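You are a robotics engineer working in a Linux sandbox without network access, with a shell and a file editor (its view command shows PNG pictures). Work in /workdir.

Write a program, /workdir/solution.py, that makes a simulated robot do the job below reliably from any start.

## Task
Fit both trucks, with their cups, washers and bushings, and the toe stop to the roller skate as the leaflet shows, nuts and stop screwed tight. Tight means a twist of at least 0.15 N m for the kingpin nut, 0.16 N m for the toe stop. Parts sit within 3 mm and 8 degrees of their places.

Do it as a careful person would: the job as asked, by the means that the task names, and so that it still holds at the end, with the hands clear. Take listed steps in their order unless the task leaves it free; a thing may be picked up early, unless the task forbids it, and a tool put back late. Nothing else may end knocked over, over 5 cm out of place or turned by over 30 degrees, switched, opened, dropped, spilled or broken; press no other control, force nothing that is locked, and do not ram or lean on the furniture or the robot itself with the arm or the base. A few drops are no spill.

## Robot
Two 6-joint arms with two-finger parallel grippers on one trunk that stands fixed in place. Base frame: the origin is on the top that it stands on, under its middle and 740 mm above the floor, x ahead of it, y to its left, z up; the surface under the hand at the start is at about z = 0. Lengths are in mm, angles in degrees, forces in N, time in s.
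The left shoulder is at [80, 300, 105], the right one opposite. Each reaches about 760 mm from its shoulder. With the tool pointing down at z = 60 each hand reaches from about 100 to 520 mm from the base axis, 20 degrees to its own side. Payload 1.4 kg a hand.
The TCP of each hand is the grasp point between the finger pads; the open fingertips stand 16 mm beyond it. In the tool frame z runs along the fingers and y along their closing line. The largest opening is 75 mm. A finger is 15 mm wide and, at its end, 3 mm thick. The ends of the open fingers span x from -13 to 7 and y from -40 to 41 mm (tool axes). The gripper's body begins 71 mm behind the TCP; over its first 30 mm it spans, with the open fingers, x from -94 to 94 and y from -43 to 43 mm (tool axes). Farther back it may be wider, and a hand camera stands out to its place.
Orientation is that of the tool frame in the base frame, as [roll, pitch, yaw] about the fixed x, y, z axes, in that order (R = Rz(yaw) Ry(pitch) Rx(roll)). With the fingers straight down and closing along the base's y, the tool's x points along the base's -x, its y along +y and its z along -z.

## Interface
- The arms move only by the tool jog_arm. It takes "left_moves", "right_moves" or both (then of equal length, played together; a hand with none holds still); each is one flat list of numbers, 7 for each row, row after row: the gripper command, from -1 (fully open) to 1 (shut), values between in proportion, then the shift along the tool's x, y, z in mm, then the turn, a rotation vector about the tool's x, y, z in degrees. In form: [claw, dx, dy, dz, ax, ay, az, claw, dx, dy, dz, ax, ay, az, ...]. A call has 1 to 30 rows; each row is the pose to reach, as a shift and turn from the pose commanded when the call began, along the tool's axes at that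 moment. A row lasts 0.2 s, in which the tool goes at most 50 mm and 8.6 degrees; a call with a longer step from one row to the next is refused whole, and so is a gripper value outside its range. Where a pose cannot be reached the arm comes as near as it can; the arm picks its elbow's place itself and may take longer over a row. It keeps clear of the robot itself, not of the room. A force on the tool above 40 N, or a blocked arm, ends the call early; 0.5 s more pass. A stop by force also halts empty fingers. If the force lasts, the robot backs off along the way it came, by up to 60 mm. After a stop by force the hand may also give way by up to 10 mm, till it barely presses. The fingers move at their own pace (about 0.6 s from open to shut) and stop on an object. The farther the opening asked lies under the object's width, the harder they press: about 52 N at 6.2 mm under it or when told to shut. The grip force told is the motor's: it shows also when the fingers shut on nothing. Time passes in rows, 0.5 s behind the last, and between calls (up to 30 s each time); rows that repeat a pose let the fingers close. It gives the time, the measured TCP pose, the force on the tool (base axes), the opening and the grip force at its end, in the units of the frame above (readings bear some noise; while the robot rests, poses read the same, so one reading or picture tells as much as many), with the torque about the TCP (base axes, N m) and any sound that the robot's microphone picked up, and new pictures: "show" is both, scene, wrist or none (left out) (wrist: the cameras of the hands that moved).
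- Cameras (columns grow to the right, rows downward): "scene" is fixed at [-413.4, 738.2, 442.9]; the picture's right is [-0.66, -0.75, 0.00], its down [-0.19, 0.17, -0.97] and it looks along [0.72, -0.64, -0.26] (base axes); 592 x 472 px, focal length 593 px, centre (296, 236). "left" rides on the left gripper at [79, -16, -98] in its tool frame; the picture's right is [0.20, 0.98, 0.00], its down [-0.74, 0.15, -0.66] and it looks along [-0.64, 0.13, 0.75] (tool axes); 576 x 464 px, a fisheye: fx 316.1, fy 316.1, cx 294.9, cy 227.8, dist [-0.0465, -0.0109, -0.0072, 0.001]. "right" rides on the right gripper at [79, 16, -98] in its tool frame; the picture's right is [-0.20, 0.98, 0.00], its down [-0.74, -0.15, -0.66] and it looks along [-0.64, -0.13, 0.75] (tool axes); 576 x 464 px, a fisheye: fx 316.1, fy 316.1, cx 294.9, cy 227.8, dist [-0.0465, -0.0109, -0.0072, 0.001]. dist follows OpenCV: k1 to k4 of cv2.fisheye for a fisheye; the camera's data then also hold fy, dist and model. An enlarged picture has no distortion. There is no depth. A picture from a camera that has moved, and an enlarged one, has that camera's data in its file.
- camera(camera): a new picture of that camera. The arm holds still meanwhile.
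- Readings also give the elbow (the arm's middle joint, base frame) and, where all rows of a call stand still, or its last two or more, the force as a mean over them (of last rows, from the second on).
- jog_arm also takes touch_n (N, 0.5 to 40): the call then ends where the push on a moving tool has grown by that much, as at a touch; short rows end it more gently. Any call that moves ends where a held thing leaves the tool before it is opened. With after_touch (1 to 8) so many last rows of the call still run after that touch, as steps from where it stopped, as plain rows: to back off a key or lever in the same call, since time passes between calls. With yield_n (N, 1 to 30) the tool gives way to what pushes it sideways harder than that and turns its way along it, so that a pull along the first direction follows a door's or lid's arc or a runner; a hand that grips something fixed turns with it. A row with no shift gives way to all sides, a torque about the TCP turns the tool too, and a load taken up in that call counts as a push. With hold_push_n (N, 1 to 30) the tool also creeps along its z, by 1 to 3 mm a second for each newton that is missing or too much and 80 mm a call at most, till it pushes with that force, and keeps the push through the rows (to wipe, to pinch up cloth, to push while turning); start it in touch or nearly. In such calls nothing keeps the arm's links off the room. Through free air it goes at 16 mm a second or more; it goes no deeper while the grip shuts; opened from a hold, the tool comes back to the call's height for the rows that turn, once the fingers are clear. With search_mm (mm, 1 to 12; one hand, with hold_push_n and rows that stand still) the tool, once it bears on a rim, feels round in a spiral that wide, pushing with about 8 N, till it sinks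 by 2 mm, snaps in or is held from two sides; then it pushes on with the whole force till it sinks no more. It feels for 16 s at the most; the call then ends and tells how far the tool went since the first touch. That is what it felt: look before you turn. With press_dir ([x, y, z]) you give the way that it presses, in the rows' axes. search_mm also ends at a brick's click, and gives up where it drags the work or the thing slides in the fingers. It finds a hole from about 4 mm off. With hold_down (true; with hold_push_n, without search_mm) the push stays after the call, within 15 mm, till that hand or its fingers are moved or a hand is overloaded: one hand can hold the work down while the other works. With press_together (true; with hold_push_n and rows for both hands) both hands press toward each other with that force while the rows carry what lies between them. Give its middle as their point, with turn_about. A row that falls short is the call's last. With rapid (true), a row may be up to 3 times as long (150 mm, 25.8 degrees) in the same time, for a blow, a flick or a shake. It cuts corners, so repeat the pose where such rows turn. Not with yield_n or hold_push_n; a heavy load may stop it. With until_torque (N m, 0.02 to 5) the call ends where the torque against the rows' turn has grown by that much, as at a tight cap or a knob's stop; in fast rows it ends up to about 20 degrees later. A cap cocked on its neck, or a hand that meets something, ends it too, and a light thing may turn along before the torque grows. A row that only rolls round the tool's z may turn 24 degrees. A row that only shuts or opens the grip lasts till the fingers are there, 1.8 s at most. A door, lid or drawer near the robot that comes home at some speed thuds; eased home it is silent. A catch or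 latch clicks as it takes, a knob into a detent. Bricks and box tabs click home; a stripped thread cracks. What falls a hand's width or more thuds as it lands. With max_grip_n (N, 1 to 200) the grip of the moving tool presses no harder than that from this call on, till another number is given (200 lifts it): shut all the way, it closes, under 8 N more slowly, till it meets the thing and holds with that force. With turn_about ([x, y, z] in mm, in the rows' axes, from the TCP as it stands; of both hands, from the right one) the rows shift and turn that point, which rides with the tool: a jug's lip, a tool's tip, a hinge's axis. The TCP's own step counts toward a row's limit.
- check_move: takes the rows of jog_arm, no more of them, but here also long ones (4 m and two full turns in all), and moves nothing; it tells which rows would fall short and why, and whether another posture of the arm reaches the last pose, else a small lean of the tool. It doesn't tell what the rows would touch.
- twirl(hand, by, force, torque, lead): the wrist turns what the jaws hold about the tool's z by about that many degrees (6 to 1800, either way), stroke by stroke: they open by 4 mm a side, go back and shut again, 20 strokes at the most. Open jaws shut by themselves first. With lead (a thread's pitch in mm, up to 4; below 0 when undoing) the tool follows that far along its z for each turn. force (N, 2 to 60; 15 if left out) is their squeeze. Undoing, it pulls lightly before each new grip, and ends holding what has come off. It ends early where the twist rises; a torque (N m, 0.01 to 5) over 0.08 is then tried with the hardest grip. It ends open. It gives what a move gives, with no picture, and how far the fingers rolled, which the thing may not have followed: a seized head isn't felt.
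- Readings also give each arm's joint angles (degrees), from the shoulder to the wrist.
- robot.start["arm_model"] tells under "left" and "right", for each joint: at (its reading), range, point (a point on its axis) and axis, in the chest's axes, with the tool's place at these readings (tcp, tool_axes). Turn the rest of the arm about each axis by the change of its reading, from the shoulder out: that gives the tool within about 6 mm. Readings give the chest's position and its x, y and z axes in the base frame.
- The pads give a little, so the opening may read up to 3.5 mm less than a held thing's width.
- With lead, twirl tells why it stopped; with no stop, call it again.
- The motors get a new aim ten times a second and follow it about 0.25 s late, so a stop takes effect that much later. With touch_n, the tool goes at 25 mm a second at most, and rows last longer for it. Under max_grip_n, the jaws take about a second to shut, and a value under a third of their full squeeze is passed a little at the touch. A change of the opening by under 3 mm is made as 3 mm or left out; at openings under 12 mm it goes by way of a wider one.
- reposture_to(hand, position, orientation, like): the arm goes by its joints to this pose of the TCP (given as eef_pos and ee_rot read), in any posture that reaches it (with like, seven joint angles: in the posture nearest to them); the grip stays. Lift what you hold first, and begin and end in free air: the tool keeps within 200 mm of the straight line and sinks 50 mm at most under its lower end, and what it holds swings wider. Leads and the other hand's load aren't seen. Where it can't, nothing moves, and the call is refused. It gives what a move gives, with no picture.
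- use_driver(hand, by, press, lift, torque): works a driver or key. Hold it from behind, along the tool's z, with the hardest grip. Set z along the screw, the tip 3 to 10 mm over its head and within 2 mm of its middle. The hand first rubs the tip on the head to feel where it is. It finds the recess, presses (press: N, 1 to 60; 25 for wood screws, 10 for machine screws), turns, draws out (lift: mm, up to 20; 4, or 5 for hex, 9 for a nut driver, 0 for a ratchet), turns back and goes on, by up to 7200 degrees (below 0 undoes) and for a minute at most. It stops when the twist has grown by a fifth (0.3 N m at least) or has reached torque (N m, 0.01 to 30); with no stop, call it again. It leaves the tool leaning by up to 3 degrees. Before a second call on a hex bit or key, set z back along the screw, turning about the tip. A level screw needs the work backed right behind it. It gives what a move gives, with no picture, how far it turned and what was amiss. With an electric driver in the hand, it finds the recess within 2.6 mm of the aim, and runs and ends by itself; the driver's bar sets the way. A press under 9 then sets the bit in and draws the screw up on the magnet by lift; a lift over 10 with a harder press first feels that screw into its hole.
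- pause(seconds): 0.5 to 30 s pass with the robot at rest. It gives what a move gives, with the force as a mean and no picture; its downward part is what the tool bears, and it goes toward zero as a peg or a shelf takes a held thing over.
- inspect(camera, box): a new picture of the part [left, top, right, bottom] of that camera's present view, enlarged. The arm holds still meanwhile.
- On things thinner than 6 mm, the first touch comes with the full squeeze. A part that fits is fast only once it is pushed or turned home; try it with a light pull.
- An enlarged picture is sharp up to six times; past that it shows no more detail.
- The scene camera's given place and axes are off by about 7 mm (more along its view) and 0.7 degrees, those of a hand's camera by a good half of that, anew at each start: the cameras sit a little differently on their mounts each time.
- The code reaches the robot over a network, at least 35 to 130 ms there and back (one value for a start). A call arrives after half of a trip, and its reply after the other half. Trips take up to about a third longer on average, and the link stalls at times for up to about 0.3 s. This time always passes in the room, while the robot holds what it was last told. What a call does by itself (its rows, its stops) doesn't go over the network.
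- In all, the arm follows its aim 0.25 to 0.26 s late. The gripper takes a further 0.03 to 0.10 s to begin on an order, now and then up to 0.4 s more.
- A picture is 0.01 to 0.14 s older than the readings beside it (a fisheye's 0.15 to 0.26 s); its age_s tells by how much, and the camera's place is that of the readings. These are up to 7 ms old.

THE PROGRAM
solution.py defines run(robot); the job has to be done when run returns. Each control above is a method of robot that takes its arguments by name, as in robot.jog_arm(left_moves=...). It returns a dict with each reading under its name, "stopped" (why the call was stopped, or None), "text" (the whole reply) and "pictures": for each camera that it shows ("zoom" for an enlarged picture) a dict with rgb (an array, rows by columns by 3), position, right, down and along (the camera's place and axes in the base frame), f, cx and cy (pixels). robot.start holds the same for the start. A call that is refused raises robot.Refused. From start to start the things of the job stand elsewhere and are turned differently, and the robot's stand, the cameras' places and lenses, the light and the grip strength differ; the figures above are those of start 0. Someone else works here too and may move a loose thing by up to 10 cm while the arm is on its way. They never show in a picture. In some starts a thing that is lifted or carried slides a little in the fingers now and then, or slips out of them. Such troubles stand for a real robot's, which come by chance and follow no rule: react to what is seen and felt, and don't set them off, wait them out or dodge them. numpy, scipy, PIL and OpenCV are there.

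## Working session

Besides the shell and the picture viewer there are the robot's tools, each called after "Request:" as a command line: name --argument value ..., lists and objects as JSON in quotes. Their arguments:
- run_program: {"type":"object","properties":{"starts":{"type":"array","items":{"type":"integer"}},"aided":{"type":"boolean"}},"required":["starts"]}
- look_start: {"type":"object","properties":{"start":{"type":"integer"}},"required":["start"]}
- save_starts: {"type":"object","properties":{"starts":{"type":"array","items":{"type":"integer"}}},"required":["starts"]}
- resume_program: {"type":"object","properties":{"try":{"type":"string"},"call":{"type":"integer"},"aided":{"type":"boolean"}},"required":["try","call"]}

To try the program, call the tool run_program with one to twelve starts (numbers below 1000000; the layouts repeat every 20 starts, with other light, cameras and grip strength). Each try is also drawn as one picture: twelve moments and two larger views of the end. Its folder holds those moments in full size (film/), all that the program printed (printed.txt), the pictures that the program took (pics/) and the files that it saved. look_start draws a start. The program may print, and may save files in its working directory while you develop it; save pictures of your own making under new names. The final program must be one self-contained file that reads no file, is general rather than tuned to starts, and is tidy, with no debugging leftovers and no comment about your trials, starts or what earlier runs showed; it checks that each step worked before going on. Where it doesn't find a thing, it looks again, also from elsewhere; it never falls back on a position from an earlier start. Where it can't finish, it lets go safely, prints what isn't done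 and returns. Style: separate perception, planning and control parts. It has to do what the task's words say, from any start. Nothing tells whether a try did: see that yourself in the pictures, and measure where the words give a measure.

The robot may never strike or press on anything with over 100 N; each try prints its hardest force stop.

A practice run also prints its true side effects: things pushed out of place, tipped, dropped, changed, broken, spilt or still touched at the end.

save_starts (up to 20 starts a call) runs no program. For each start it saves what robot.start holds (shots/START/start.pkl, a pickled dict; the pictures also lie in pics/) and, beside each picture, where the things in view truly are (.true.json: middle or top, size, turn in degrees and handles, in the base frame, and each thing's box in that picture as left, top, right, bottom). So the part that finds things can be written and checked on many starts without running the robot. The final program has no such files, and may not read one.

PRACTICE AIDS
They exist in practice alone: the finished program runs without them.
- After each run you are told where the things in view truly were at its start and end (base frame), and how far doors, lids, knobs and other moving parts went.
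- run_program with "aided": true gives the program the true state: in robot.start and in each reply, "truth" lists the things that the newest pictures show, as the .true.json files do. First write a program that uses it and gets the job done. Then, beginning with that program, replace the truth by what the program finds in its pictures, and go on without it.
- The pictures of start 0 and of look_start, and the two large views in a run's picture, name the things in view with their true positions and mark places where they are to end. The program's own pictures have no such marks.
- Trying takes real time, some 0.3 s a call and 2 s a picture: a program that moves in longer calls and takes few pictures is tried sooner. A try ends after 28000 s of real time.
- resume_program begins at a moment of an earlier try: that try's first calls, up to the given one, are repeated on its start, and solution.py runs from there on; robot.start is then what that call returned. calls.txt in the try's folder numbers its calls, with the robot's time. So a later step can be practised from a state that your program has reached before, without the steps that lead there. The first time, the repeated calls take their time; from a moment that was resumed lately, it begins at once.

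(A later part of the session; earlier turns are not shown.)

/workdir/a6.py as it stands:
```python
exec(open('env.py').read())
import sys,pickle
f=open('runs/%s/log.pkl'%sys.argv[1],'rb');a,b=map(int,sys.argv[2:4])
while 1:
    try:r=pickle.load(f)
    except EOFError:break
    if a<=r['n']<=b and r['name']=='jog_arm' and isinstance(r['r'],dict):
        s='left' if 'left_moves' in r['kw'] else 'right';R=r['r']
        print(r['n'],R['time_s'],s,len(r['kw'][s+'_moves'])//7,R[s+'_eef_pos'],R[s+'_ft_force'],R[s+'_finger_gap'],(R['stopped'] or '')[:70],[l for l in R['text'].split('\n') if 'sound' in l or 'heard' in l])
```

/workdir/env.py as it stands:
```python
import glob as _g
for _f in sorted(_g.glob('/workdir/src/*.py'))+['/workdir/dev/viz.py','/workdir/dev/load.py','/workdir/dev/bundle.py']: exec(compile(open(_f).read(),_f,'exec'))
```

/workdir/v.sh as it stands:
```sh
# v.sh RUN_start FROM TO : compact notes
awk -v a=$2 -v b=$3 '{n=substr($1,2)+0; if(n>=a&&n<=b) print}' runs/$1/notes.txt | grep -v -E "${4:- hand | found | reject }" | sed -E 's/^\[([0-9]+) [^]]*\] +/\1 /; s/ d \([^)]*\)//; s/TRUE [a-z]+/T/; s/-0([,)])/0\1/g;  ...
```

Request:
run_program --starts '[82,83,84,85,86,90,92,96,79]' --aided true

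```text
start 82: the program ran to its end; ended at 2647 s after 2378 calls; force stops 0; side effects: none; picture: runs/024_start82/film.png
truly, at the start (base frame, mm): pivot cup middle [273.0, 96.0, 20.0], turned 69.0 degrees; cushion washer middle [273.0, 263.0, 23.0], turned -90.0 degrees; yellow bushing middle [275.0, 218.0, 18.0], turned 66.0 degrees; skate truck middle [413.0, 253.0, 32.0], turned 90.0 degrees; yellow bushing middle [328.0, 339.0, 18.0], turned 39.0 degrees; cushion washer middle [273.0, 318.0, 23.0], turned -90.0 degrees; pivot cup middle [285.0, -95.0, 20.0], turned -113.0 degrees; cushion washer middle [273.0, -227.0, 23.0], turned -90.0 degrees; yellow bushing middle [426.0, -349.0, 6.0], turned 151.0 degrees; skate truck middle [413.0, -227.0, 32.0], turned -90.0 degrees; yellow bushing middle [219.0, -263.0, 10.0], turned 102.0 degrees; cushion washer middle [273.0, -282.0, 23.0], turned -90.0 degrees; kingpin nut middle [240.0, 44.0, 18.0], turned -85.0 degrees; kingpin nut middle [258.0, 158.0, 18.0], turned -23.0 degrees; toe stop middle [261.0, -34.0, 31.0], turned 54.0 degrees; right wheel of the rear truck middle [358.0, 264.0, 42.0], turned to -0.0 degrees (shut 0.0, open 360.0)
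truly, at the end (base frame, mm): pivot cup middle [367.0, 93.0, 211.0], turned -49.0 degrees; skate truck middle [368.0, 70.0, 223.0], turned 90.0 degrees; cushion washer middle [362.0, 76.0, 241.0], turned 110.0 degrees; skate truck middle [368.0, -24.0, 223.0], turned -90.0 degrees; yellow bushing middle [369.0, -11.0, 232.0], turned -31.0 degrees; cushion washer middle [368.0, 57.0, 241.0], turned -116.0 degrees; kingpin nut middle [240.0, 44.0, 18.0], turned -85.0 degrees; kingpin nut middle [258.0, 158.0, 18.0], turned -23.0 degrees; toe stop middle [261.0, -34.0, 31.0], turned 54.0 degrees; right wheel of the rear truck middle [313.0, 81.0, 233.0], turned to -0.1 degrees (shut 0.0, open 360.0); left wheel of the rear truck middle [423.0, 81.0, 233.0], turned to -0.1 degrees (shut 0.0, open 360.0); skate leaflet middle [624.0, 284.0, 133.0], turned -89.0 degrees; left wheel of the front truck middle [313.0, -35.0, 233.0], turned to -0.4 degrees (shut 0.0, open 360.0); roller skate middle [368.0, 16.0, 132.0], turned -90.0 degrees; right wheel of the front truck middle [423.0, -35.0, 233.0], turned to -0.4 degrees (shut 0.0, open 360.0); skate kit board middle [368.0, 18.0, 21.0], turned -90.0 degrees
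truly, parts that move: right wheel of the rear truck turns from 0 (shut) to 360 (open) degrees: -0 at the start, -0.1 to -0 on the way, -0.1 at the end; left wheel of the front truck turns from 0 (shut) to 360 (open) degrees: -0 at the start, -0.4 to -0 on the way, -0.4 at the end; right wheel of the front truck turns from 0 (shut) to 360 (open) degrees: -0 at the start, -0.4 to -0 on the way, -0.4 at the end; left wheel of the rear truck turns from 0 (shut) to 360 (open) degrees: -0 at the start, -0.1 to -0 on the way, -0.1 at the end
Fitting the rear cup: the left arm was stopped: stopped in row 9 (left hand): the held thing left the tool; the commanded pose is now the measured one.
Fitting the front lower bushing: the right arm was stopped: injected.
Fitting the front upper bushing: the right arm was stopped: injected.
Fitting the rear upper washer: the left arm was stopped: injected.
Fitting the rear upper washer: the rear upper washer isn't in its place.
Fitting the front upper washer: no washer is to be found.
Fitting the front upper washer: no washer is to be found.
Fitting the front upper washer: no washer is to be found.
Fitting the front upper washer: no washer is to be found.
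Fitting the front upper washer: no washer is to be found.
Fitting the front upper washer: no washer is to be found.
Fitting the front upper washer: no washer is to be found.
Fitting the front upper washer: no washer is to be found.
Fitting the front upper washer: no washer is to be found.
Fitting the front upper washer: no washer is to be found.
Fitting the front upper washer: no washer is to be found.
Fitting the front upper washer: no washer is to be found.
Stopping, as the front upper washer couldn't be fitted.
Not done: front upper washer, rear nut, front nut, toe stop.

start 83: the program ran to its end; ended at 1990 s after 1492 calls; force stops 0; side effects: none; picture: runs/024_start83/film.png
truly, at the start (base frame, mm): pivot cup middle [283.0, -53.0, 20.0], turned 12.0 degrees; cushion washer middle [273.0, 213.0, 23.0], turned -90.0 degrees; yellow bushing middle [275.0, 110.0, 18.0], turned 107.0 degrees; skate truck middle [376.0, 365.0, 14.0], turned -70.0 degrees; yellow bushing middle [216.0, 23.0, 10.0], turned -100.0 degrees; cushion washer middle [273.0, 268.0, 23.0], turned -90.0 degrees; pivot cup middle [250.0, -18.0, 20.0], turned -122.0 degrees; cushion washer middle [273.0, -277.0, 23.0], turned -90.0 degrees; yellow bushing middle [336.0, -189.0, 18.0], turned -132.0 degrees; skate truck middle [489.0, -280.0, 22.0], turned 30.0 degrees; yellow bushing middle [436.0, -349.0, 18.0], turned -179.0 degrees; cushion washer middle [273.0, -332.0, 23.0], turned -90.0 degrees; kingpin nut middle [229.0, -125.0, 11.0], turned -113.0 degrees; kingpin nut middle [324.0, 105.0, 18.0], turned 150.0 degrees; toe stop middle [380.0, -297.0, 31.0], turned 76.0 degrees; left wheel of the rear truck middle [326.0, 341.0, 27.0], turned to -117.2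 degrees (shut 0.0, open 360.0)
truly, at the end (base frame, mm): yellow bushing middle [367.0, -60.0, 215.0], turned 25.0 degrees; skate truck middle [368.0, 20.0, 223.0], turned 90.0 degrees; yellow bushing middle [368.0, 7.0, 232.0], turned 162.0 degrees; cushion washer middle [273.0, 268.0, 23.0], turned -90.0 degrees; pivot cup middle [368.0, 43.0, 211.0], turned -135.0 degrees; skate truck middle [368.0, -73.0, 223.0], turned -90.0 degrees; yellow bushing middle [320.0, -625.0, 10.0], turned -114.0 degrees; cushion washer middle [337.0, -279.0, 13.0], turned -95.0 degrees; kingpin nut middle [229.0, -125.0, 11.0], turned -112.0 degrees; kingpin nut middle [381.0, 109.0, 18.0], turned 149.0 degrees; toe stop middle [442.0, -316.0, 31.0], turned 61.0 degrees; left wheel of the front truck middle [313.0, -84.0, 233.0], turned to -158.8 degrees (shut 0.0, open 360.0); right wheel of the front truck middle [423.0, -84.0, 233.0], turned to -80.0 degrees (shut 0.0, open 360.0); skate leaflet middle [624.0, 254.0, 133.0], turned -90.0 degrees; right wheel of the rear truck middle [313.0, 30.0, 233.0], turned to -34.3 degrees (shut 0.0, open 360.0); left wheel of the rear truck middle [423.0, 31.0, 233.0], turned to -118.3 degrees (shut 0.0, open 360.0)
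truly, parts that move: left wheel of the rear truck turns from 0 (shut) to 360 (open) degrees: -117.2 at the start, -118.4 to -117.2 on the way, -118.3 at the end; right wheel of the front truck turns from 0 (shut) to 360 (open) degrees: 2.3 at the start, -153.1 to 2.8 on the way, -80 at the end; right wheel of the rear truck turns from 0 (shut) to 360 (open) degrees: -34 at the start, -34.3 to -33.5 on the way, -34.3 at the end; left wheel of the front truck turns from 0 (shut) to 360 (open) degrees: 3.7 at the start, -205.3 to 4.3 on the way, -158.8 at the end
Fitting the rear cup: the left arm was stopped: injected.
Fitting the rear cup: a cup lies otherwise than it seemed.
Fitting the front lower washer: the right arm was stopped: injected.
Fitting the rear lower bushing: a bushing was moved.
Fitting the rear lower bushing: the right arm was stopped: injected.
Fitting the front truck: the right arm was stopped: injected.
Fitting the front truck: a truck lies otherwise than it seemed.
Fitting the front truck: a truck lay where it can't be gripped.
Fitting the front truck: a truck lay where it can't be gripped.
Fitting the front truck: a truck lay where it can't be gripped.
Fitting the front truck: a truck lay where it can't be gripped.
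Fitting the front truck: a truck lay where it can't be gripped.
Fitting the front truck: a truck lies otherwise than it seemed.
Fitting the front truck: a truck lay where it can't be gripped.
Fitting the rear upper bushing: the right arm was stopped: injected.
Fitting the front upper bushing: the right arm was stopped: injected.
Fitting the front upper bushing: a bushing was moved.
Fitting the front upper bushing: no bushing is to be found.
Fitting the front upper bushing: no bushing is to be found.
Fitting the front upper bushing: no bushing is to be found.
Fitting the front upper bushing: no bushing is to be found.
Fitting the front upper bushing: no bushing is to be found.
Fitting the front upper bushing: a bushing was moved.
Fitting the front upper bushing: no bushing is to be found.
Fitting the front upper bushing: no bushing is to be found.
Fitting the front upper bushing: a bushing was moved.
Fitting the front upper bushing: no bushing is to be found.
Stopping, as the front upper bushing couldn't be fitted.
Not done: front upper bushing, rear upper washer, front upper washer, rear nut, front nut, toe stop.

start 84: the program ran to its end; ended at 1135 s after 673 calls; force stops 0; side effects: none; picture: runs/024_start84/film.png
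truly, at the start (base frame, mm): pivot cup middle [304.0, 222.0, 20.0], turned -16.0 degrees; cushion washer middle [273.0, 313.0, 23.0], turned -90.0 degrees; yellow bushing middle [327.0, 264.0, 18.0], turned -51.0 degrees; skate truck middle [472.0, 354.0, 26.0], turned -155.0 degrees; yellow bushing middle [214.0, 381.0, 6.0], turned -68.0 degrees; cushion washer middle [273.0, 368.0, 23.0], turned -90.0 degrees; pivot cup middle [429.0, -256.0, 20.0], turned 179.0 degrees; cushion washer middle [273.0, -177.0, 23.0], turned -90.0 degrees; yellow bushing middle [211.0, -109.0, 6.0], turned -121.0 degrees; skate truck middle [413.0, -177.0, 32.0], turned -90.0 degrees; yellow bushing middle [251.0, -1.0, 18.0], turned 175.0 degrees; cushion washer middle [273.0, -232.0, 23.0], turned -90.0 degrees; kingpin nut middle [265.0, 259.0, 18.0], turned 117.0 degrees; kingpin nut middle [242.0, 57.0, 18.0], turned 34.0 degrees; toe stop middle [308.0, -87.0, 31.0], turned 12.0 degrees; right wheel of the rear truck middle [490.0, 302.0, 39.0], turned to -7.8 degrees (shut 0.0, open 360.0)
truly, at the end (base frame, mm): pivot cup middle [369.0, 3.0, 211.0], turned -58.0 degrees; yellow bushing middle [369.0, 107.0, 215.0], turned -2.0 degrees; skate truck middle [368.0, 120.0, 223.0], turned 90.0 degrees; cushion washer middle [298.0, 357.0, 13.0], turned -134.0 degrees; cushion washer middle [244.0, 445.0, 1.0], turned 82.0 degrees; skate truck middle [369.0, 26.0, 223.0], turned -90.0 degrees; yellow bushing middle [368.0, 40.0, 215.0], turned -22.0 degrees; kingpin nut middle [265.0, 259.0, 18.0], turned 117.0 degrees; kingpin nut middle [242.0, 57.0, 18.0], turned 34.0 degrees; toe stop middle [308.0, -87.0, 31.0], turned 12.0 degrees; right wheel of the rear truck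 middle [313.0, 131.0, 233.0], turned to -26.3 degrees (shut 0.0, open 360.0); roller skate middle [368.0, 65.0, 132.0], turned -90.0 degrees; skate leaflet middle [620.0, 397.0, 133.0], turned -91.0 degrees; skate kit board middle [368.0, 68.0, 21.0], turned -90.0 degrees; left wheel of the front truck middle [314.0, 15.0, 233.0], turned to -0.3 degrees (shut 0.0, open 360.0); right wheel of the front truck middle [424.0, 16.0, 233.0], turned to -0.3 degrees (shut 0.0, open 360.0)
truly, parts that move: right wheel of the rear truck turns from 0 (shut) to 360 (open) degrees: -7.8 at the start, -26.5 to -7.8 on the way, -26.3 at the end; left wheel of the front truck turns from 0 (shut) to 360 (open) degrees: -0 at the start, -0.3 to -0 on the way, -0.3 at the end; left wheel of the rear truck turns from 0 (shut) to 360 (open) degrees: -7.8 at the start, -24.2 to -7.3 on the way, -23.8 at the end; right wheel of the front truck turns from 0 (shut) to 360 (open) degrees: -0 at the start, -0.3 to -0 on the way, -0.3 at the end
Fitting the rear cup: the left arm was stopped: injected.
Fitting the front cup: a cup lies otherwise than it seemed.
Fitting the rear lower washer: the left arm was stopped: injected.
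Fitting the front lower washer: a washer lies otherwise than it seemed.
Fitting the front lower washer: the right arm was stopped: injected.
Fitting the rear lower bushing: the left arm was stopped: injected.
Fitting the rear truck: a truck lies otherwise than it seemed.
Fitting the rear upper bushing: the left arm was stopped: injected.
Fitting the front upper bushing: the right arm was stopped: injected.
Fitting the rear upper washer: the left arm was stopped: injected.
Fitting the rear upper washer: a washer lay where it can't be gripped.
Fitting the rear upper washer: a washer lay where it can't be gripped.
Fitting the rear upper washer: a washer lay where it can't be gripped.
Fitting the rear upper washer: a washer lay where it can't be gripped.
Fitting the rear upper washer: the left arm has no way to go.
Fitting the rear upper washer: the left arm has no way to go.
Fitting the rear upper washer: the left arm has no way to go.
Fitting the rear upper washer: the left arm has no way to go.
Fitting the rear upper washer: a washer lay where it can't be gripped.
Fitting the rear upper washer: a washer lay where it can't be gripped.
Fitting the rear upper washer: a washer lies otherwise than it seemed.
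Stopping, as the rear upper washer couldn't be fitted.
Not done: rear upper washer, front upper washer, rear nut, front nut, toe stop.

start 85: the program ran to its end; ended at 790 s after 574 calls; force stops 0; side effects: none; picture: runs/024_start85/film.png
truly, at the start (base frame, mm): pivot cup middle [266.0, 78.0, 20.0], turned -90.0 degrees; cushion washer middle [273.0, 263.0, 23.0], turned -90.0 degrees; yellow bushing middle [334.0, 298.0, 18.0], turned -128.0 degrees; skate truck middle [409.0, 305.0, 26.0], turned 60.0 degrees; yellow bushing middle [294.0, 375.0, 6.0], turned 139.0 degrees; cushion washer middle [273.0, 318.0, 23.0], turned -90.0 degrees; pivot cup middle [254.0, 195.0, 20.0], turned -130.0 degrees; cushion washer middle [273.0, -227.0, 23.0], turned -90.0 degrees; yellow bushing middle [240.0, -94.0, 18.0], turned -68.0 degrees; skate truck middle [422.0, -315.0, 22.0], turned -33.0 degrees; yellow bushing middle [313.0, -224.0, 18.0], turned -103.0 degrees; cushion washer middle [273.0, -282.0, 23.0], turned -90.0 degrees; kingpin nut middle [305.0, 159.0, 18.0], turned -52.0 degrees; kingpin nut middle [321.0, 209.0, 18.0], turned -153.0 degrees; toe stop middle [252.0, 2.0, 31.0], turned 65.0 degrees; right wheel of the rear truck middle [364.0, 337.0, 39.0], turned to -7.5 degrees (shut 0.0, open 360.0)
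truly, at the end (base frame, mm): pivot cup middle [369.0, 93.0, 212.0], turned -131.0 degrees; cushion washer middle [273.0, 263.0, 23.0], turned -90.0 degrees; yellow bushing middle [334.0, 298.0, 18.0], turned -128.0 degrees; skate truck middle [409.0, 305.0, 26.0], turned 60.0 degrees; yellow bushing middle [294.0, 375.0, 6.0], turned 139.0 degrees; cushion washer middle [273.0, 318.0, 23.0], turned -90.0 degrees; pivot cup middle [383.0, 319.0, 19.0], turned 175.0 degrees; cushion washer middle [273.0, -227.0, 23.0], turned -90.0 degrees; yellow bushing middle [240.0, -94.0, 18.0], turned -68.0 degrees; skate truck middle [422.0, -315.0, 22.0], turned -33.0 degrees; yellow bushing middle [313.0, -224.0, 18.0], turned -103.0 degrees; cushion washer middle [273.0, -282.0, 23.0], turned -90.0 degrees; kingpin nut middle [305.0, 159.0, 18.0], turned -52.0 degrees; kingpin nut middle [321.0, 209.0, 18.0], turned -153.0 degrees; toe stop middle [252.0, 2.0, 31.0], turned 65.0 degrees; right wheel of the rear truck middle [364.0, 337.0, 39.0], turned to -7.5 degrees (shut 0.0, open 360.0)
truly, parts that move: right wheel of the rear truck turns from 0 (shut) to 360 (open) degrees: -7.5 at the start, -7.5 to -7.5 on the way, -7.5 at the end; right wheel of the front truck turns from 0 (shut) to 360 (open) degrees: 2.6 at the start, 2.6 to 2.6 on the way, 2.6 at the end; left wheel of the front truck turns from 0 (shut) to 360 (open) degrees: 3.9 at the start, 3.9 to 3.9 on the way, 3.9 at the end; left wheel of the rear truck turns from 0 (shut) to 360 (open) degrees: -7.5 at the start, -7.5 to -7.5 on the way, -7.5 at the end
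Fitting the rear cup: the left arm was stopped: injected.
Fitting the front cup: a cup was moved.
Fitting the front cup: a cup was moved.
Fitting the front cup: a cup lay where it can't be gripped.
Fitting the front cup: a cup was moved.
Fitting the front cup: a cup lay where it can't be gripped.
Fitting the front cup: no cup is to be found.
Fitting the front cup: a cup lies otherwise than it seemed.
Fitting the front cup: a cup lay where it can't be gripped.
Fitting the front cup: a cup was moved.
Fitting the front cup: a cup lay where it can't be gripped.
Fitting the front cup: a cup lay where it can't be gripped.
Fitting the front cup: a cup was moved.
Stopping, as the front cup couldn't be fitted.
Not done: front cup, rear lower washer, front lower washer, rear lower bushing, front lower bushing, rear truck, front truck, rear upper bushing, front upper bushing, rear upper washer, front upper washer, rear nut, front nut, toe stop.

start 86: the program ran to its end; ended at 2485 s after 1697 calls; force stops 0; side effects: none; picture: runs/024_start86/film.png
truly, at the start (base frame, mm): pivot cup middle [228.0, -201.0, 8.0], turned -165.0 degrees; cushion washer middle [273.0, 213.0, 23.0], turned -90.0 degrees; yellow bushing middle [272.0, 50.0, 18.0], turned 140.0 degrees; skate truck middle [432.0, 255.0, 26.0], turned 65.0 degrees; yellow bushing middle [337.0, 144.0, 18.0], turned -64.0 degrees; cushion washer middle [273.0, 268.0, 23.0], turned -90.0 degrees; pivot cup middle [250.0, -106.0, 20.0], turned -166.0 degrees; cushion washer middle [273.0, -277.0, 23.0], turned -90.0 degrees; yellow bushing middle [273.0, -182.0, 18.0], turned -74.0 degrees; skate truck middle [413.0, -277.0, 32.0], turned -90.0 degrees; yellow bushing middle [487.0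, -340.0, 18.0], turned -172.0 degrees; cushion washer middle [273.0, -332.0, 23.0], turned -90.0 degrees; kingpin nut middle [242.0, 126.0, 18.0], turned 87.0 degrees; kingpin nut middle [239.0, -48.0, 18.0], turned 131.0 degrees; toe stop middle [325.0, -206.0, 31.0], turned 48.0 degrees; right wheel of the rear truck middle [385.0, 284.0, 39.0], turned to -0.7 degrees (shut 0.0, open 360.0)
truly, at the end (base frame, mm): pivot cup middle [368.0, 42.0, 212.0], turned -99.0 degrees; cushion washer middle [367.0, 7.0, 208.0], turned -178.0 degrees; yellow bushing middle [368.0, 7.0, 215.0], turned 129.0 degrees; skate truck middle [368.0, 19.0, 224.0], turned 90.0 degrees; cushion washer middle [368.0, 7.0, 240.0], turned 169.0 degrees; cushion washer middle [368.0, -61.0, 208.0], turned -120.0 degrees; yellow bushing middle [369.0, -61.0, 233.0], turned 22.0 degrees; skate truck middle [367.0, -74.0, 224.0], turned -90.0 degrees; yellow bushing middle [368.0, -60.0, 216.0], turned 157.0 degrees; cushion washer middle [374.0, -16.0, 204.0], turned 141.0 degrees; kingpin nut middle [242.0, 126.0, 18.0], turned 87.0 degrees; kingpin nut middle [239.0, -48.0, 18.0], turned 131.0 degrees; toe stop middle [325.0, -206.0, 31.0], turned 48.0 degrees; left wheel of the front truck middle [312.0, -84.0, 234.0], turned to 1.0 degrees (shut 0.0, open 360.0); right wheel of the front truck middle [422.0, -85.0, 234.0], turned to 0.9 degrees (shut 0.0, open 360.0); skate leaflet middle [612.0, 242.0, 133.0], turned -90.0 degrees
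truly, parts that move: right wheel of the rear truck turns from 0 (shut) to 360 (open) degrees: -0.7 at the start, -0.7 to 1.2 on the way, 1.2 at the end; left wheel of the front truck turns from 0 (shut) to 360 (open) degrees: -0 at the start, -0 to 1 on the way, 1 at the end; right wheel of the front truck turns from 0 (shut) to 360 (open) degrees: -0 at the start, -0 to 0.9 on the way, 0.9 at the end; left wheel of the rear truck turns from 0 (shut) to 360 (open) degrees: -17.6 at the start, -17.6 to -17.6 on the way, -17.6 at the end
Fitting the rear cup: the left arm was stopped: injected.
Fitting the rear cup: a cup was moved.
Fitting the front upper bushing: the right arm was stopped: injected.
Fitting the front upper bushing: a bushing lay where it can't be gripped.
Fitting the front upper bushing: a bushing lay where it can't be gripped.
Fitting the rear upper washer: the right arm was stopped: injected.
Fitting the rear upper washer: the rear upper washer isn't in its place.
Fitting the front upper washer: no washer is to be found.
Fitting the front upper washer: no washer is to be found.
Fitting the front upper washer: a washer lay where it can't be gripped.
Fitting the front upper washer: no washer is to be found.
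Fitting the front upper washer: no washer is to be found.
Fitting the front upper washer: no washer is to be found.
Fitting the front upper washer: no washer is to be found.
Fitting the front upper washer: no washer is to be found.
Fitting the front upper washer: no washer is to be found.
Fitting the front upper washer: no washer is to be found.
Fitting the front upper washer: a washer lay where it can't be gripped.
Fitting the front upper washer: no washer is to be found.
Stopping, as the front upper washer couldn't be fitted.
Not done: front upper washer, rear nut, front nut, toe stop.

start 90: the program ran to its end; ended at 1934 s after 1104 calls; force stops 0; side effects: none; picture: runs/024_start90/film.png
truly, at the start (base frame, mm): pivot cup middle [267.0, -102.0, 20.0], turned -13.0 degrees; cushion washer middle [273.0, 163.0, 23.0], turned -90.0 degrees; yellow bushing middle [333.0, 94.0, 18.0], turned -118.0 degrees; skate truck middle [498.0, 171.0, 25.0], turned -174.0 degrees; yellow bushing middle [321.0, 218.0, 18.0], turned -90.0 degrees; cushion washer middle [273.0, 218.0, 23.0], turned -90.0 degrees; pivot cup middle [266.0, -21.0, 20.0], turned 0.0 degrees; cushion washer middle [273.0, -327.0, 23.0], turned -90.0 degrees; yellow bushing middle [389.0, -305.0, 18.0], turned 51.0 degrees; skate truck middle [458.0, -384.0, 22.0], turned -20.0 degrees; yellow bushing middle [388.0, -410.0, 18.0], turned 17.0 degrees; cushion washer middle [273.0, -382.0, 23.0], turned -90.0 degrees; kingpin nut middle [321.0, 155.0, 18.0], turned 178.0 degrees; kingpin nut middle [225.0, 50.0, 10.0], turned -88.0 degrees; toe stop middle [325.0, -271.0, 31.0], turned -114.0 degrees; right wheel of the front truck middle [482.0, -336.0, 40.0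], turned to -19.9 degrees (shut 0.0, open 360.0)
truly, at the end (base frame, mm): pivot cup middle [367.0, -147.0, 211.0], turned -3.0 degrees; cushion washer middle [368.0, -43.0, 240.0], turned -44.0 degrees; yellow bushing middle [367.0, -111.0, 215.0], turned -77.0 degrees; skate truck middle [369.0, -29.0, 223.0], turned 90.0 degrees; yellow bushing middle [368.0, -43.0, 232.0], turned -173.0 degrees; cushion washer middle [368.0, -111.0, 240.0], turned 67.0 degrees; cushion washer middle [367.0, -111.0, 208.0], turned -110.0 degrees; yellow bushing middle [368.0, -110.0, 232.0], turned -148.0 degrees; skate truck middle [368.0, -124.0, 223.0], turned -90.0 degrees; yellow bushing middle [369.0, -43.0, 215.0], turned 51.0 degrees; cushion washer middle [367.0, -42.0, 208.0], turned -100.0 degrees; kingpin nut middle [360.0, 8.0, 31.0], turned -139.0 degrees; kingpin nut middle [368.0, -42.0, 246.0], turned 125.0 degrees; toe stop middle [325.0, -271.0, 31.0], turned -114.0 degrees; right wheel of the rear truck middle [314.0, -18.0, 233.0], turned to -36.2 degrees (shut 0.0, open 360.0); left wheel of the front truck middle [313.0, -134.0, 233.0], turned to 33.7 degrees (shut 0.0, open 360.0)
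truly, parts that move: right wheel of the front truck turns from 0 (shut) to 360 (open) degrees: -19.9 at the start, -23.9 to -12.9 on the way, -23.2 at the end; right wheel of the rear truck turns from 0 (shut) to 360 (open) degrees: -7.5 at the start, -43.8 to -7.5 on the way, -36.2 at the end; left wheel of the front truck turns from 0 (shut) to 360 (open) degrees: -1.8 at the start, -2 to 55.3 on the way, 33.7 at the end; left wheel of the rear truck turns from 0 (shut) to 360 (open) degrees: -6.6 at the start, -25.2 to -0.1 on the way, -25.2 at the end
Fitting the front lower bushing: the right arm was stopped: injected.
Fitting the front truck: the right arm was stopped: stopped in row 5 (right hand): the held thing left the tool; the commanded pose is now the measured one.
Fitting the front upper bushing: the right arm was stopped: injected.
Fitting the front upper bushing: the right arm was stopped: stopped in row 5 (right hand): the held thing left the tool; the commanded pose is now the measured one.
Fitting the front upper washer: the left arm was stopped: injected.
Fitting the front upper washer: the left arm was stopped: stopped in row 7 (left hand): the held thing left the tool; the commanded pose is now the measured one.
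Fitting the rear nut: the left arm was stopped: injected.
Fitting the rear nut: the rear nut isn't in its place.
Fitting the rear nut: the rear nut doesn't go on.
Fitting the rear nut: a nut lies otherwise than it seemed.
Fitting the front nut: the left arm was stopped: injected.
Fitting the front nut: no nut is to be found.
Fitting the front nut: no nut is to be found.
Fitting the front nut: no nut is to be found.
Fitting the front nut: no nut is to be found.
Fitting the front nut: no nut is to be found.

start 92: the program ran to its end; ended at 1086 s after 596 calls; force stops 0; side effects: none; picture: runs/024_start92/film.png
truly, at the start (base frame, mm): pivot cup middle [245.0, -182.0, 20.0], turned 115.0 degrees; cushion washer middle [273.0, 213.0, 23.0], turned -90.0 degrees; yellow bushing middle [318.0, 256.0, 18.0], turned -166.0 degrees; skate truck middle [427.0, 227.0, 27.0], turned 63.0 degrees; yellow bushing middle [322.0, 130.0, 18.0], turned 35.0 degrees; cushion washer middle [273.0, 268.0, 23.0], turned -90.0 degrees; pivot cup middle [305.0, -224.0, 20.0], turned 18.0 degrees; cushion washer middle [273.0, -277.0, 23.0], turned -90.0 degrees; yellow bushing middle [216.0, -143.0, 10.0], turned 95.0 degrees; skate truck middle [413.0, -277.0, 32.0], turned -90.0 degrees; yellow bushing middle [397.0, -353.0, 18.0], turned 37.0 degrees; cushion washer middle [273.0, -332.0, 23.0], turned -90.0 degrees; kingpin nut middle [274.0, 76.0, 18.0], turned 25.0 degrees; kingpin nut middle [335.0, 201.0, 18.0], turned 8.0 degrees; toe stop middle [266.0, -31.0, 31.0], turned -37.0 degrees; right wheel of the rear truck middle [381.0, 258.0, 39.0], turned to 0.7 degrees (shut 0.0, open 360.0)
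truly, at the end (base frame, mm): pivot cup middle [368.0, 43.0, 212.0], turned 127.0 degrees; skate truck middle [368.0, 19.0, 224.0], turned 90.0 degrees; cushion washer middle [379.0, 101.0, 13.0], turned -141.0 degrees; cushion washer middle [367.0, 7.0, 240.0], turned -112.0 degrees; yellow bushing middle [368.0, -61.0, 232.0], turned -4.0 degrees; skate truck middle [369.0, -74.0, 224.0], turned -90.0 degrees; cushion washer middle [368.0, -60.0, 208.0], turned -144.0 degrees; kingpin nut middle [274.0, 76.0, 18.0], turned 25.0 degrees; kingpin nut middle [335.0, 201.0, 18.0], turned 8.0 degrees; toe stop middle [266.0, -31.0, 31.0], turned -37.0 degrees; left wheel of the front truck middle [314.0, -85.0, 234.0], turned to 22.1 degrees (shut 0.0, open 360.0); right wheel of the front truck middle [424.0, -85.0, 233.0], turned to -4.5 degrees (shut 0.0, open 360.0); skate leaflet middle [628.0, 259.0, 133.0], turned -91.0 degrees; right wheel of the rear truck middle [313.0, 30.0, 233.0], turned to 0.8 degrees (shut 0.0, open 360.0); roller skate middle [368.0, -34.0, 132.0], turned -90.0 degrees; left wheel of the rear truck middle [423.0, 30.0, 233.0], turned to -2.8 degrees (shut 0.0, open 360.0)
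truly, parts that move: right wheel of the rear truck turns from 0 (shut) to 360 (open) degrees: 0.7 at the start, 0.7 to 0.8 on the way, 0.8 at the end; left wheel of the front truck turns from 0 (shut) to 360 (open) degrees: -0 at the start, -0 to 30 on the way, 22.1 at the end; left wheel of the rear truck turns from 0 (shut) to 360 (open) degrees: -2.8 at the start, -2.8 to -2.8 on the way, -2.8 at the end; right wheel of the front truck turns from 0 (shut) to 360 (open) degrees: 5 at the start, -4.5 to 5 on the way, -4.5 at the end
Fitting the rear cup: the left arm was stopped: injected.
Fitting the rear lower washer: the left arm was stopped: injected.
Fitting the front lower washer: the right arm was stopped: injected.
Fitting the rear lower bushing: the right arm was stopped: injected.
Fitting the front lower bushing: the right arm was stopped: injected.
Fitting the front truck: the right arm was stopped: injected.
Fitting the front upper bushing: the right arm was stopped: injected.
Fitting the front upper washer: something is in the way of a washer.
Fitting the front upper washer: a washer lay where it can't be gripped.
Fitting the front upper washer: a washer lay where it can't be gripped.
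Fitting the front upper washer: something is in the way of a washer.
Fitting the front upper washer: a washer lay where it can't be gripped.
Fitting the front upper washer: a washer lay where it can't be gripped.
Fitting the front upper washer: a washer lay where it can't be gripped.
Fitting the front upper washer: a washer lay where it can't be gripped.
Fitting the front upper washer: a washer lay where it can't be gripped.
Fitting the front upper washer: a washer lay where it can't be gripped.
Fitting the front upper washer: the left hand doesn't hold the part as it should.
Fitting the front upper washer: a washer lay where it can't be gripped.
Stopping, as the front upper washer couldn't be fitted.
Not done: front upper washer, rear nut, front nut, toe stop.

start 96: the program ran to its end; ended at 2461 s after 1470 calls; force stops 0; side effects: none; picture: runs/024_start96/film.png
truly, at the start (base frame, mm): cushion washer middle [223.0, 263.0, 23.0], turned -90.0 degrees; yellow bushing middle [204.0, 30.0, 18.0], turned -26.0 degrees; skate truck middle [402.0, 307.0, 26.0], turned -143.0 degrees; yellow bushing middle [275.0, 300.0, 18.0], turned 11.0 degrees; cushion washer middle [223.0, 318.0, 23.0], turned -90.0 degrees; pivot cup middle [270.0, -191.0, 20.0], turned -39.0 degrees; cushion washer middle [223.0, -227.0, 23.0], turned -90.0 degrees; yellow bushing middle [387.0, -323.0, 11.0], turned 114.0 degrees; skate truck middle [491.0, -267.0, 14.0], turned 180.0 degrees; yellow bushing middle [281.0, -137.0, 18.0], turned -14.0 degrees; cushion washer middle [223.0, -282.0, 23.0], turned -90.0 degrees; kingpin nut middle [266.0, 191.0, 18.0], turned -42.0 degrees; toe stop middle [210.0, -102.0, 31.0], turned 114.0 degrees; right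 wheel of the rear truck middle [431.0, 259.0, 39.0], turned to -7.9 degrees (shut 0.0, open 360.0); left wheel of the rear truck middle [365.0, 347.0, 39.0], turned to -7.9 degrees (shut 0.0, open 360.0); right wheel of the front truck middle [485.0, -322.0, 27.0], turned to -10.8 degrees (shut 0.0, open 360.0)
truly, at the end (base frame, mm): pivot cup middle [318.0, -47.0, 211.0], turned -141.0 degrees; yellow bushing middle [319.0, 57.0, 215.0], turned -40.0 degrees; skate truck middle [319.0, 69.0, 223.0], turned 89.0 degrees; cushion washer middle [318.0, 56.0, 208.0], turned -80.0 degrees; pivot cup middle [319.0, 92.0, 211.0], turned -107.0 degrees; yellow bushing middle [318.0, -11.0, 215.0], turned 166.0 degrees; skate truck middle [318.0, -24.0, 223.0], turned -92.0 degrees; yellow bushing middle [319.0, -11.0, 232.0], turned 157.0 degrees; cushion washer middle [318.0, -11.0, 208.0], turned -112.0 degrees; kingpin nut middle [318.0, -11.0, 246.0], turned 0.0 degrees; toe stop middle [318.0, -83.0, 232.0], turned 177.0 degrees; skate leaflet middle [577.0, 299.0, 133.0], turned -87.0 degrees; left wheel of the rear truck middle [374.0, 79.0, 233.0], turned to -11.8 degrees (shut 0.0, open 360.0); right wheel of the rear truck middle [264.0, 81.0, 233.0], turned to -6.5 degrees (shut 0.0, open 360.0); right wheel of the front truck middle [372.0, -37.0, 233.0], turned to -11.8 degrees (shut 0.0, open 360.0); roller skate middle [318.0, 15.0, 132.0], turned -90.0 degrees
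truly, parts that move: right wheel of the rear truck turns from 0 (shut) to 360 (open) degrees: -7.9 at the start, -10.4 to -6.1 on the way, -6.5 at the end; left wheel of the rear truck turns from 0 (shut) to 360 (open) degrees: -7.9 at the start, -11.8 to -7.9 on the way, -11.8 at the end; right wheel of the front truck turns from 0 (shut) to 360 (open) degrees: -10.8 at the start, -11.8 to -10.8 on the way, -11.8 at the end; left wheel of the front truck turns from 0 (shut) to 360 (open) degrees: -107.4 at the start, -107.4 to -106.2 on the way, -106.5 at the end
Fitting the rear cup: the left arm was stopped: injected.
Fitting the rear cup: the rear cup isn't in its place.
Fitting the rear cup: the rear cup doesn't go on.
Fitting the front cup: a cup lay where it can't be gripped.
Fitting the rear lower washer: the left arm was stopped: injected.
Fitting the front lower washer: the right arm was stopped: injected.
Fitting the front lower bushing: the right arm was stopped: injected.
Fitting the front upper bushing: the right arm was stopped: injected.
Fitting the front upper bushing: a bushing lay where it can't be gripped.
Fitting the front upper bushing: a bushing lay where it can't be gripped.
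Fitting the front upper bushing: a bushing lies otherwise than it seemed.
Fitting the rear upper washer: a washer was moved.
Fitting the rear upper washer: a washer lies otherwise than it seemed.
Fitting the rear upper washer: a washer lay where it can't be gripped.
Fitting the front upper washer: no washer is to be found.
Fitting the front upper washer: a washer was moved.
Fitting the front upper washer: no washer is to be found.
Fitting the front upper washer: a washer lies otherwise than it seemed.
Fitting the front upper washer: the front upper washer has slipped in the hand.
Fitting the front upper washer: a washer lies otherwise than it seemed.
Fitting the rear nut: the left arm was stopped: injected.
All parts are fitted and tight.

start 79: the program ran to its end; ended at 596 s after 387 calls; force stops 0; side effects: none; picture: runs/024_start79/film.png
truly, at the start (base frame, mm): pivot cup middle [155.0, 132.0, 20.0], turned -141.0 degrees; skate truck middle [264.0, 347.0, 27.0], turned 27.0 degrees; yellow bushing middle [234.0, 266.0, 18.0], turned 3.0 degrees; cushion washer middle [173.0, 268.0, 23.0], turned -90.0 degrees; pivot cup middle [161.0, -15.0, 20.0], turned -150.0 degrees; cushion washer middle [173.0, -277.0, 23.0], turned -90.0 degrees; yellow bushing middle [177.0, -93.0, 18.0], turned 107.0 degrees; skate truck middle [392.0, -305.0, 22.0], turned -88.0 degrees; yellow bushing middle [149.0, -235.0, 18.0], turned -166.0 degrees; kingpin nut middle [168.0, 88.0, 18.0], turned -90.0 degrees; toe stop middle [275.0, -283.0, 31.0], turned 113.0 degrees; left wheel of the front truck middle [339.0, -312.0, 40.0], turned to -26.5 degrees (shut 0.0, open 360.0); right wheel of the front truck middle [448.0, -313.0, 28.0],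 turned to -5.1 degrees (shut 0.0, open 360.0); left wheel of the rear truck middle [301.0, 305.0, 38.0], turned to 18.0 degrees (shut 0.0, open 360.0); skate leaflet middle [523.0, 260.0, 133.0], turned -92.0 degrees; right wheel of the rear truck middle [249.0, 402.0, 28.0], turned to 7.8 degrees (shut 0.0, open 360.0)
truly, at the end (base frame, mm): pivot cup middle [268.0, 43.0, 211.0], turned -93.0 degrees; yellow bushing middle [268.0, -61.0, 216.0], turned 115.0 degrees; skate truck middle [361.0, 407.0, 31.0], turned 34.0 degrees; yellow bushing middle [267.0, 7.0, 216.0], turned -101.0 degrees; pivot cup middle [268.0, -98.0, 211.0], turned -93.0 degrees; cushion washer middle [173.0, -277.0, 23.0], turned -90.0 degrees; yellow bushing middle [200.0, -178.0, 18.0], turned 108.0 degrees; skate truck middle [392.0, -305.0, 22.0], turned -88.0 degrees; yellow bushing middle [149.0, -235.0, 18.0], turned -166.0 degrees; cushion washer middle [173.0, -332.0, 23.0], turned -90.0 degrees; kingpin nut middle [168.0, 88.0, 18.0], turned -90.0 degrees; toe stop middle [275.0, -283.0, 31.0], turned 113.0 degrees; left wheel of the front truck middle [339.0, -312.0, 40.0], turned to -26.5 degrees (shut 0.0, open 360.0); left wheel of the rear truck middle [403.0, 370.0, 27.0], turned to 238.5 degrees (shut 0.0, open 360.0); right wheel of the rear truck middle [342.0, 461.0, 27.0], turned to 191.0 degrees (shut 0.0, open 360.0); right wheel of the front truck middle [448.0, -313.0, 28.0], turned to -5.1 degrees (shut 0.0, open 360.0)
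truly, parts that move: left wheel of the front truck turns from 0 (shut) to 360 (open) degrees: -26.5 at the start, -26.5 to -26.5 on the way, -26.5 at the end; right wheel of the front truck turns from 0 (shut) to 360 (open) degrees: -5.1 at the start, -5.1 to -5.1 on the way, -5.1 at the end; left wheel of the rear truck turns from 0 (shut) to 360 (open) degrees: 18 at the start, 18 to 238.5 on the way, 238.5 at the end; right wheel of the rear truck turns from 0 (shut) to 360 (open) degrees: 7.8 at the start, 7.8 to 191 on the way, 191 at the end
Fitting the rear cup: the left arm was stopped: injected.
Fitting the front lower bushing: a bushing was moved.
Fitting the rear truck: the left hand doesn't hold the part as it should.
Fitting the rear truck: the left hand doesn't hold the part as it should.
Fitting the rear truck: the left hand doesn't hold the part as it should.
Fitting the rear truck: the left hand doesn't hold the part as it should.
Fitting the rear truck: a truck lies otherwise than it seemed.
Fitting the rear truck: a truck lies otherwise than it seemed.
Fitting the rear truck: the left hand doesn't hold the part as it should.
Fitting the rear truck: the left hand doesn't hold the part as it should.
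Fitting the rear truck: the left hand doesn't hold the part as it should.
Fitting the rear truck: the left hand doesn't hold the part as it should.
Fitting the rear truck: the left hand doesn't hold the part as it should.
Fitting the rear truck: the left hand doesn't hold the part as it should.
Stopping, as the rear truck couldn't be fitted.
Not done: rear truck, front truck, rear upper bushing, front upper bushing, rear upper washer, front upper washer, rear nut, front nut, toe stop.
```

```bash
cd /workdir; n=$(grep "STEP rear truck" runs/024_start79/notes.txt | sed -E 's/\[([0-9]+).*/\1/'); sh v.sh 024_start79 $n $((n+75)) " hand | reject " | sed 's/ run .*//; s/ fit .*//'; python3 a6.py 024_start79 $n 387 | awk '$(NF-1)<19' | cut -c1-100; echo; n=$(grep "STEP rear upper washer" runs/024_start84/notes.txt | sed -E 's/\[([0-9]+).*/\1/'); sh v.sh 024_start84 $((n+10)) 700 " hand | reject " | sed 's/ run .*//'
```

```text
254 seen (.54,.61) (.6,.6) bus(-0.3,-29.5,215.4) t1 T(0,0,1) t0
254 STEP rear truck
261 found .63 tru(92.8,441.5,3.1) t62 (0) T(-9,-7,16) t56
261 PICK tru(92.8,441.5,3.1) t62 left cost 5.4 lean 64 w15 o29 
265 part .58 tru(92.0,440.8,4.0) t60 T(-7,-6,15) t56
269 part .51 tru(93.9,441.5,5.0) t56 T(-9,-6,15) t56
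275 PICK tru(93.9,441.5,5.0) t56 left cost 7.6 lean 64 w15 o29 
278 part .57 tru(94.8,443.8,4.9) t55 T(-10,-8,15) t56
281 part .48 tru(94.3,442.5,4.9) t56 T(-9,-7,15) t56
287 PICK tru(94.3,442.5,4.9) t56 left cost 10.3 lean 88 w15 o29 
290 part .47 tru(94.5,442.5,4.0) t57 T(-10,-6,16) t56
293 part .40 tru(95.7,443.4,5.3) t54 T(-11,-7,15) t56
297 PICK tru(95.7,443.4,5.3) t54 left cost 11.9 lean 56 w15 o29 
300 part .58 tru(97.1,446.2,4.6) t57 T(-9,-8,15) t56
303 part .53 tru(98.6,445.6,5.9) t53 T(-10,-7,14) t56
307 PICK tru(98.6,445.6,5.9) t53 left cost 14.2 lean 88 w15 o29 
310 part .47 tru(100.7,446.6,5.1) t51 T(-11,-8,15) t56
310 TROUBLE a truck lies otherwise than it seemed
310 PICK tru(103.4,448.5,6.4) t43 left cost 15.0 lean 88 w15 o29 
313 part .50 tru(104.5,449.1,6.8) t41 T(-13,-9,15) t56
313 TROUBLE a truck lies otherwise than it seemed
313 PICK tru(112.4,454.6,15.7) t12 left cost 14.5 lean 56 w15 o29 
316 part .53 tru(111.7,454.2,14.9) t15 T(-18,-13,13) t56
320 part .37 tru(113.0,454.8,15.6) t16 T(-18,-12,12) t56
325 PICK tru(113.0,454.8,15.6) t16 left cost 18.1 lean 56 w15 o29 
328 part .53 tru(115.1,455.9,15.3) t13 T(-19,-12,13) t56

557 held 21.1 (-0.3,.4,.3,.1,-0.1,-0.1) (0)
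558 INJECT was(14.2,-46.7,284.0) t25
560 TROUBLE the left arm was stopped: injected _pl place travel follow
560 letgo was(12.2,-45.5,283.0) t24 F (0,0,0) .6
561 LOSE was(12.2,-45.5,283.0) t24
590 found .58 was(94.9,97.9,11.9) t3 (0) T(0,-4,1) t0
590 NUDGE was(94.9,97.9,11.9) t3
590 LOSE was(94.9,97.9,11.9) t3
590 TROUBLE a washer lay where it can't be gripped
601 found .54 was(96.2,92.7,11.4) t4 (0) T(-1,1,2) t0
601 NUDGE was(96.2,92.7,11.4) t4
601 LOSE was(96.2,92.7,11.4) t4
601 TROUBLE a washer lay where it can't be gripped
607 found .66 was(95.1,93.1,12.5) t4 (0) T(0,1,1) t0
607 NUDGE was(95.1,93.1,12.5) t4
607 LOSE was(95.1,93.1,12.5) t4
607 TROUBLE a washer lay where it can't be gripped
609 LOSE nut(-105.4,191.5,20.4) t1
611 found .57 was(95.3,93.3,12.0) t0 (0) T(0,1,1) t0
611 NUDGE was(95.3,93.3,12.0) t0
611 LOSE was(95.3,93.3,12.0) t0
611 TROUBLE a washer lay where it can't be gripped
616 found .53 nut(-103.0,190.4,17.9) t1 (7) T(0,1,0) t0
617 found .54 was(94.7,92.6,14.0) t5 (0) T(0,1,-1) t0
617 PICK was(94.7,92.6,14.0) t5 left cost 5.0 lean 53 w24 o34 
618 TROUBLE the left arm has no way to go fetch pick approach travel
618 PICK was(94.7,92.6,14.0) t5 left cost 8.0 lean 53 w24 o34 
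618 TROUBLE the left arm has no way to go fetch pick approach travel
618 PICK was(94.7,92.6,14.0) t5 left cost 11.0 lean 53 w24 o34 
618 TROUBLE the left arm has no way to go fetch pick approach travel
618 PICK was(94.7,92.6,14.0) t5 left cost 13.8 lean 46 w24 o34 
618 TROUBLE the left arm has no way to go fetch pick approach travel
618 PICK was(94.7,92.6,14.0) t5 left cost 12.4 lean -15 w24 o34 DETOUR (-124,377,1)
621 part .73 was(94.6,93.6,12.1) t3 T(0,0,1) t0
625 part .67 was(94.3,94.3,12.5) t3 T(1,0,1) t0
632 held 21.3 (-0.8,-0.4,.0,-0.3,-0.2,1.5) (0)
638 letgo was(-124.5,377.7,1.3) t1 F (0,0,2) 21.3
642 part .54 was(-124.1,377.7,1.3) t1 T(0,-1,0) t0
642 NUDGE was(-69.0,289.3,11.7) t1
642 LOSE was(-69.0,289.3,11.7) t1
642 TROUBLE a washer lay where it can't be gripped
647 found .55 was(-69.1,289.3,11.7) t1 (0) T(-1,0,1) t180
647 NUDGE was(-69.1,289.3,11.7) t1
647 LOSE was(-69.1,289.3,11.7) t1
647 TROUBLE a washer lay where it can't be gripped
655 found .55 was(-122.7,378.3,-0.6) t4 (0) T(-1,-1,2) t0
667 found .55 was(-69.6,289.4,14.8) t5 (0) T(0,0,-2) t180
667 PICK was(-69.6,289.4,14.8) t5 left cost 2.4 lean 34 w24 o38 
672 part .62 was(-69.5,290.9,12.7) t1 T(0,-2,0) t180
672 TROUBLE a washer lies otherwise than it seemed fit fetch pick confirm
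672 TROUBLE the rear upper washer couldn't be fitted <module>
673 END
```

```bash
cd /workdir && ls && wc src/*.py && cat mk.sh && ls runs | tail -30
```

```text
a1.py
a2.py
a3.py
a4.py
a5.py
a6.py
a7.py
dev
e1.py
env.py
feat.pkl
mk.sh
mont.py
nn.sh
old
pics
res8.pkl
rings.pkl
runs
shots
skate.pkl
skate2.pkl
solution.py
src
start0
t1.out
t1.py
t2.py
t3.py
t5.py
t6.py
t7.py
t8.py
truckviews.pkl
v.sh
x2.py
x3.py
x4.py
x5.py
x6.py
x7.py
x8.py
   258   1299   9402 src/a_geometry.py
   127    948   6838 src/b_shapes.py
   271   1728  13071 src/c_robot.py
   296   1912  15264 src/d_fit.py
   174   1034   8967 src/e_world.py
   169   1277  10218 src/e_x_spot.py
   108    630   5305 src/f_space.py
   334   2502  19297 src/g_plan.py
   145    784   7389 src/h_rig.py
   148    735   7269 src/i_scout.py
   373   2063  18677 src/j_job.py
  2403  14912 121697 total
cat src/*.py dev/rec.py dev/hooks.py "$@" dev/trace.py > solution.py
019_start61
019_start68
019_start69
019_start74
019_start75
019_start77
019_start78
019_start79
020_start60
021_start47
021_start60
021_start61
021_start68
021_start69
021_start74
021_start75
021_start77
021_start78
021_start79
022_start47
023_start47
024_start79
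024_start82
024_start83
024_start84
024_start85
024_start86
024_start90
024_start92
024_start96
```

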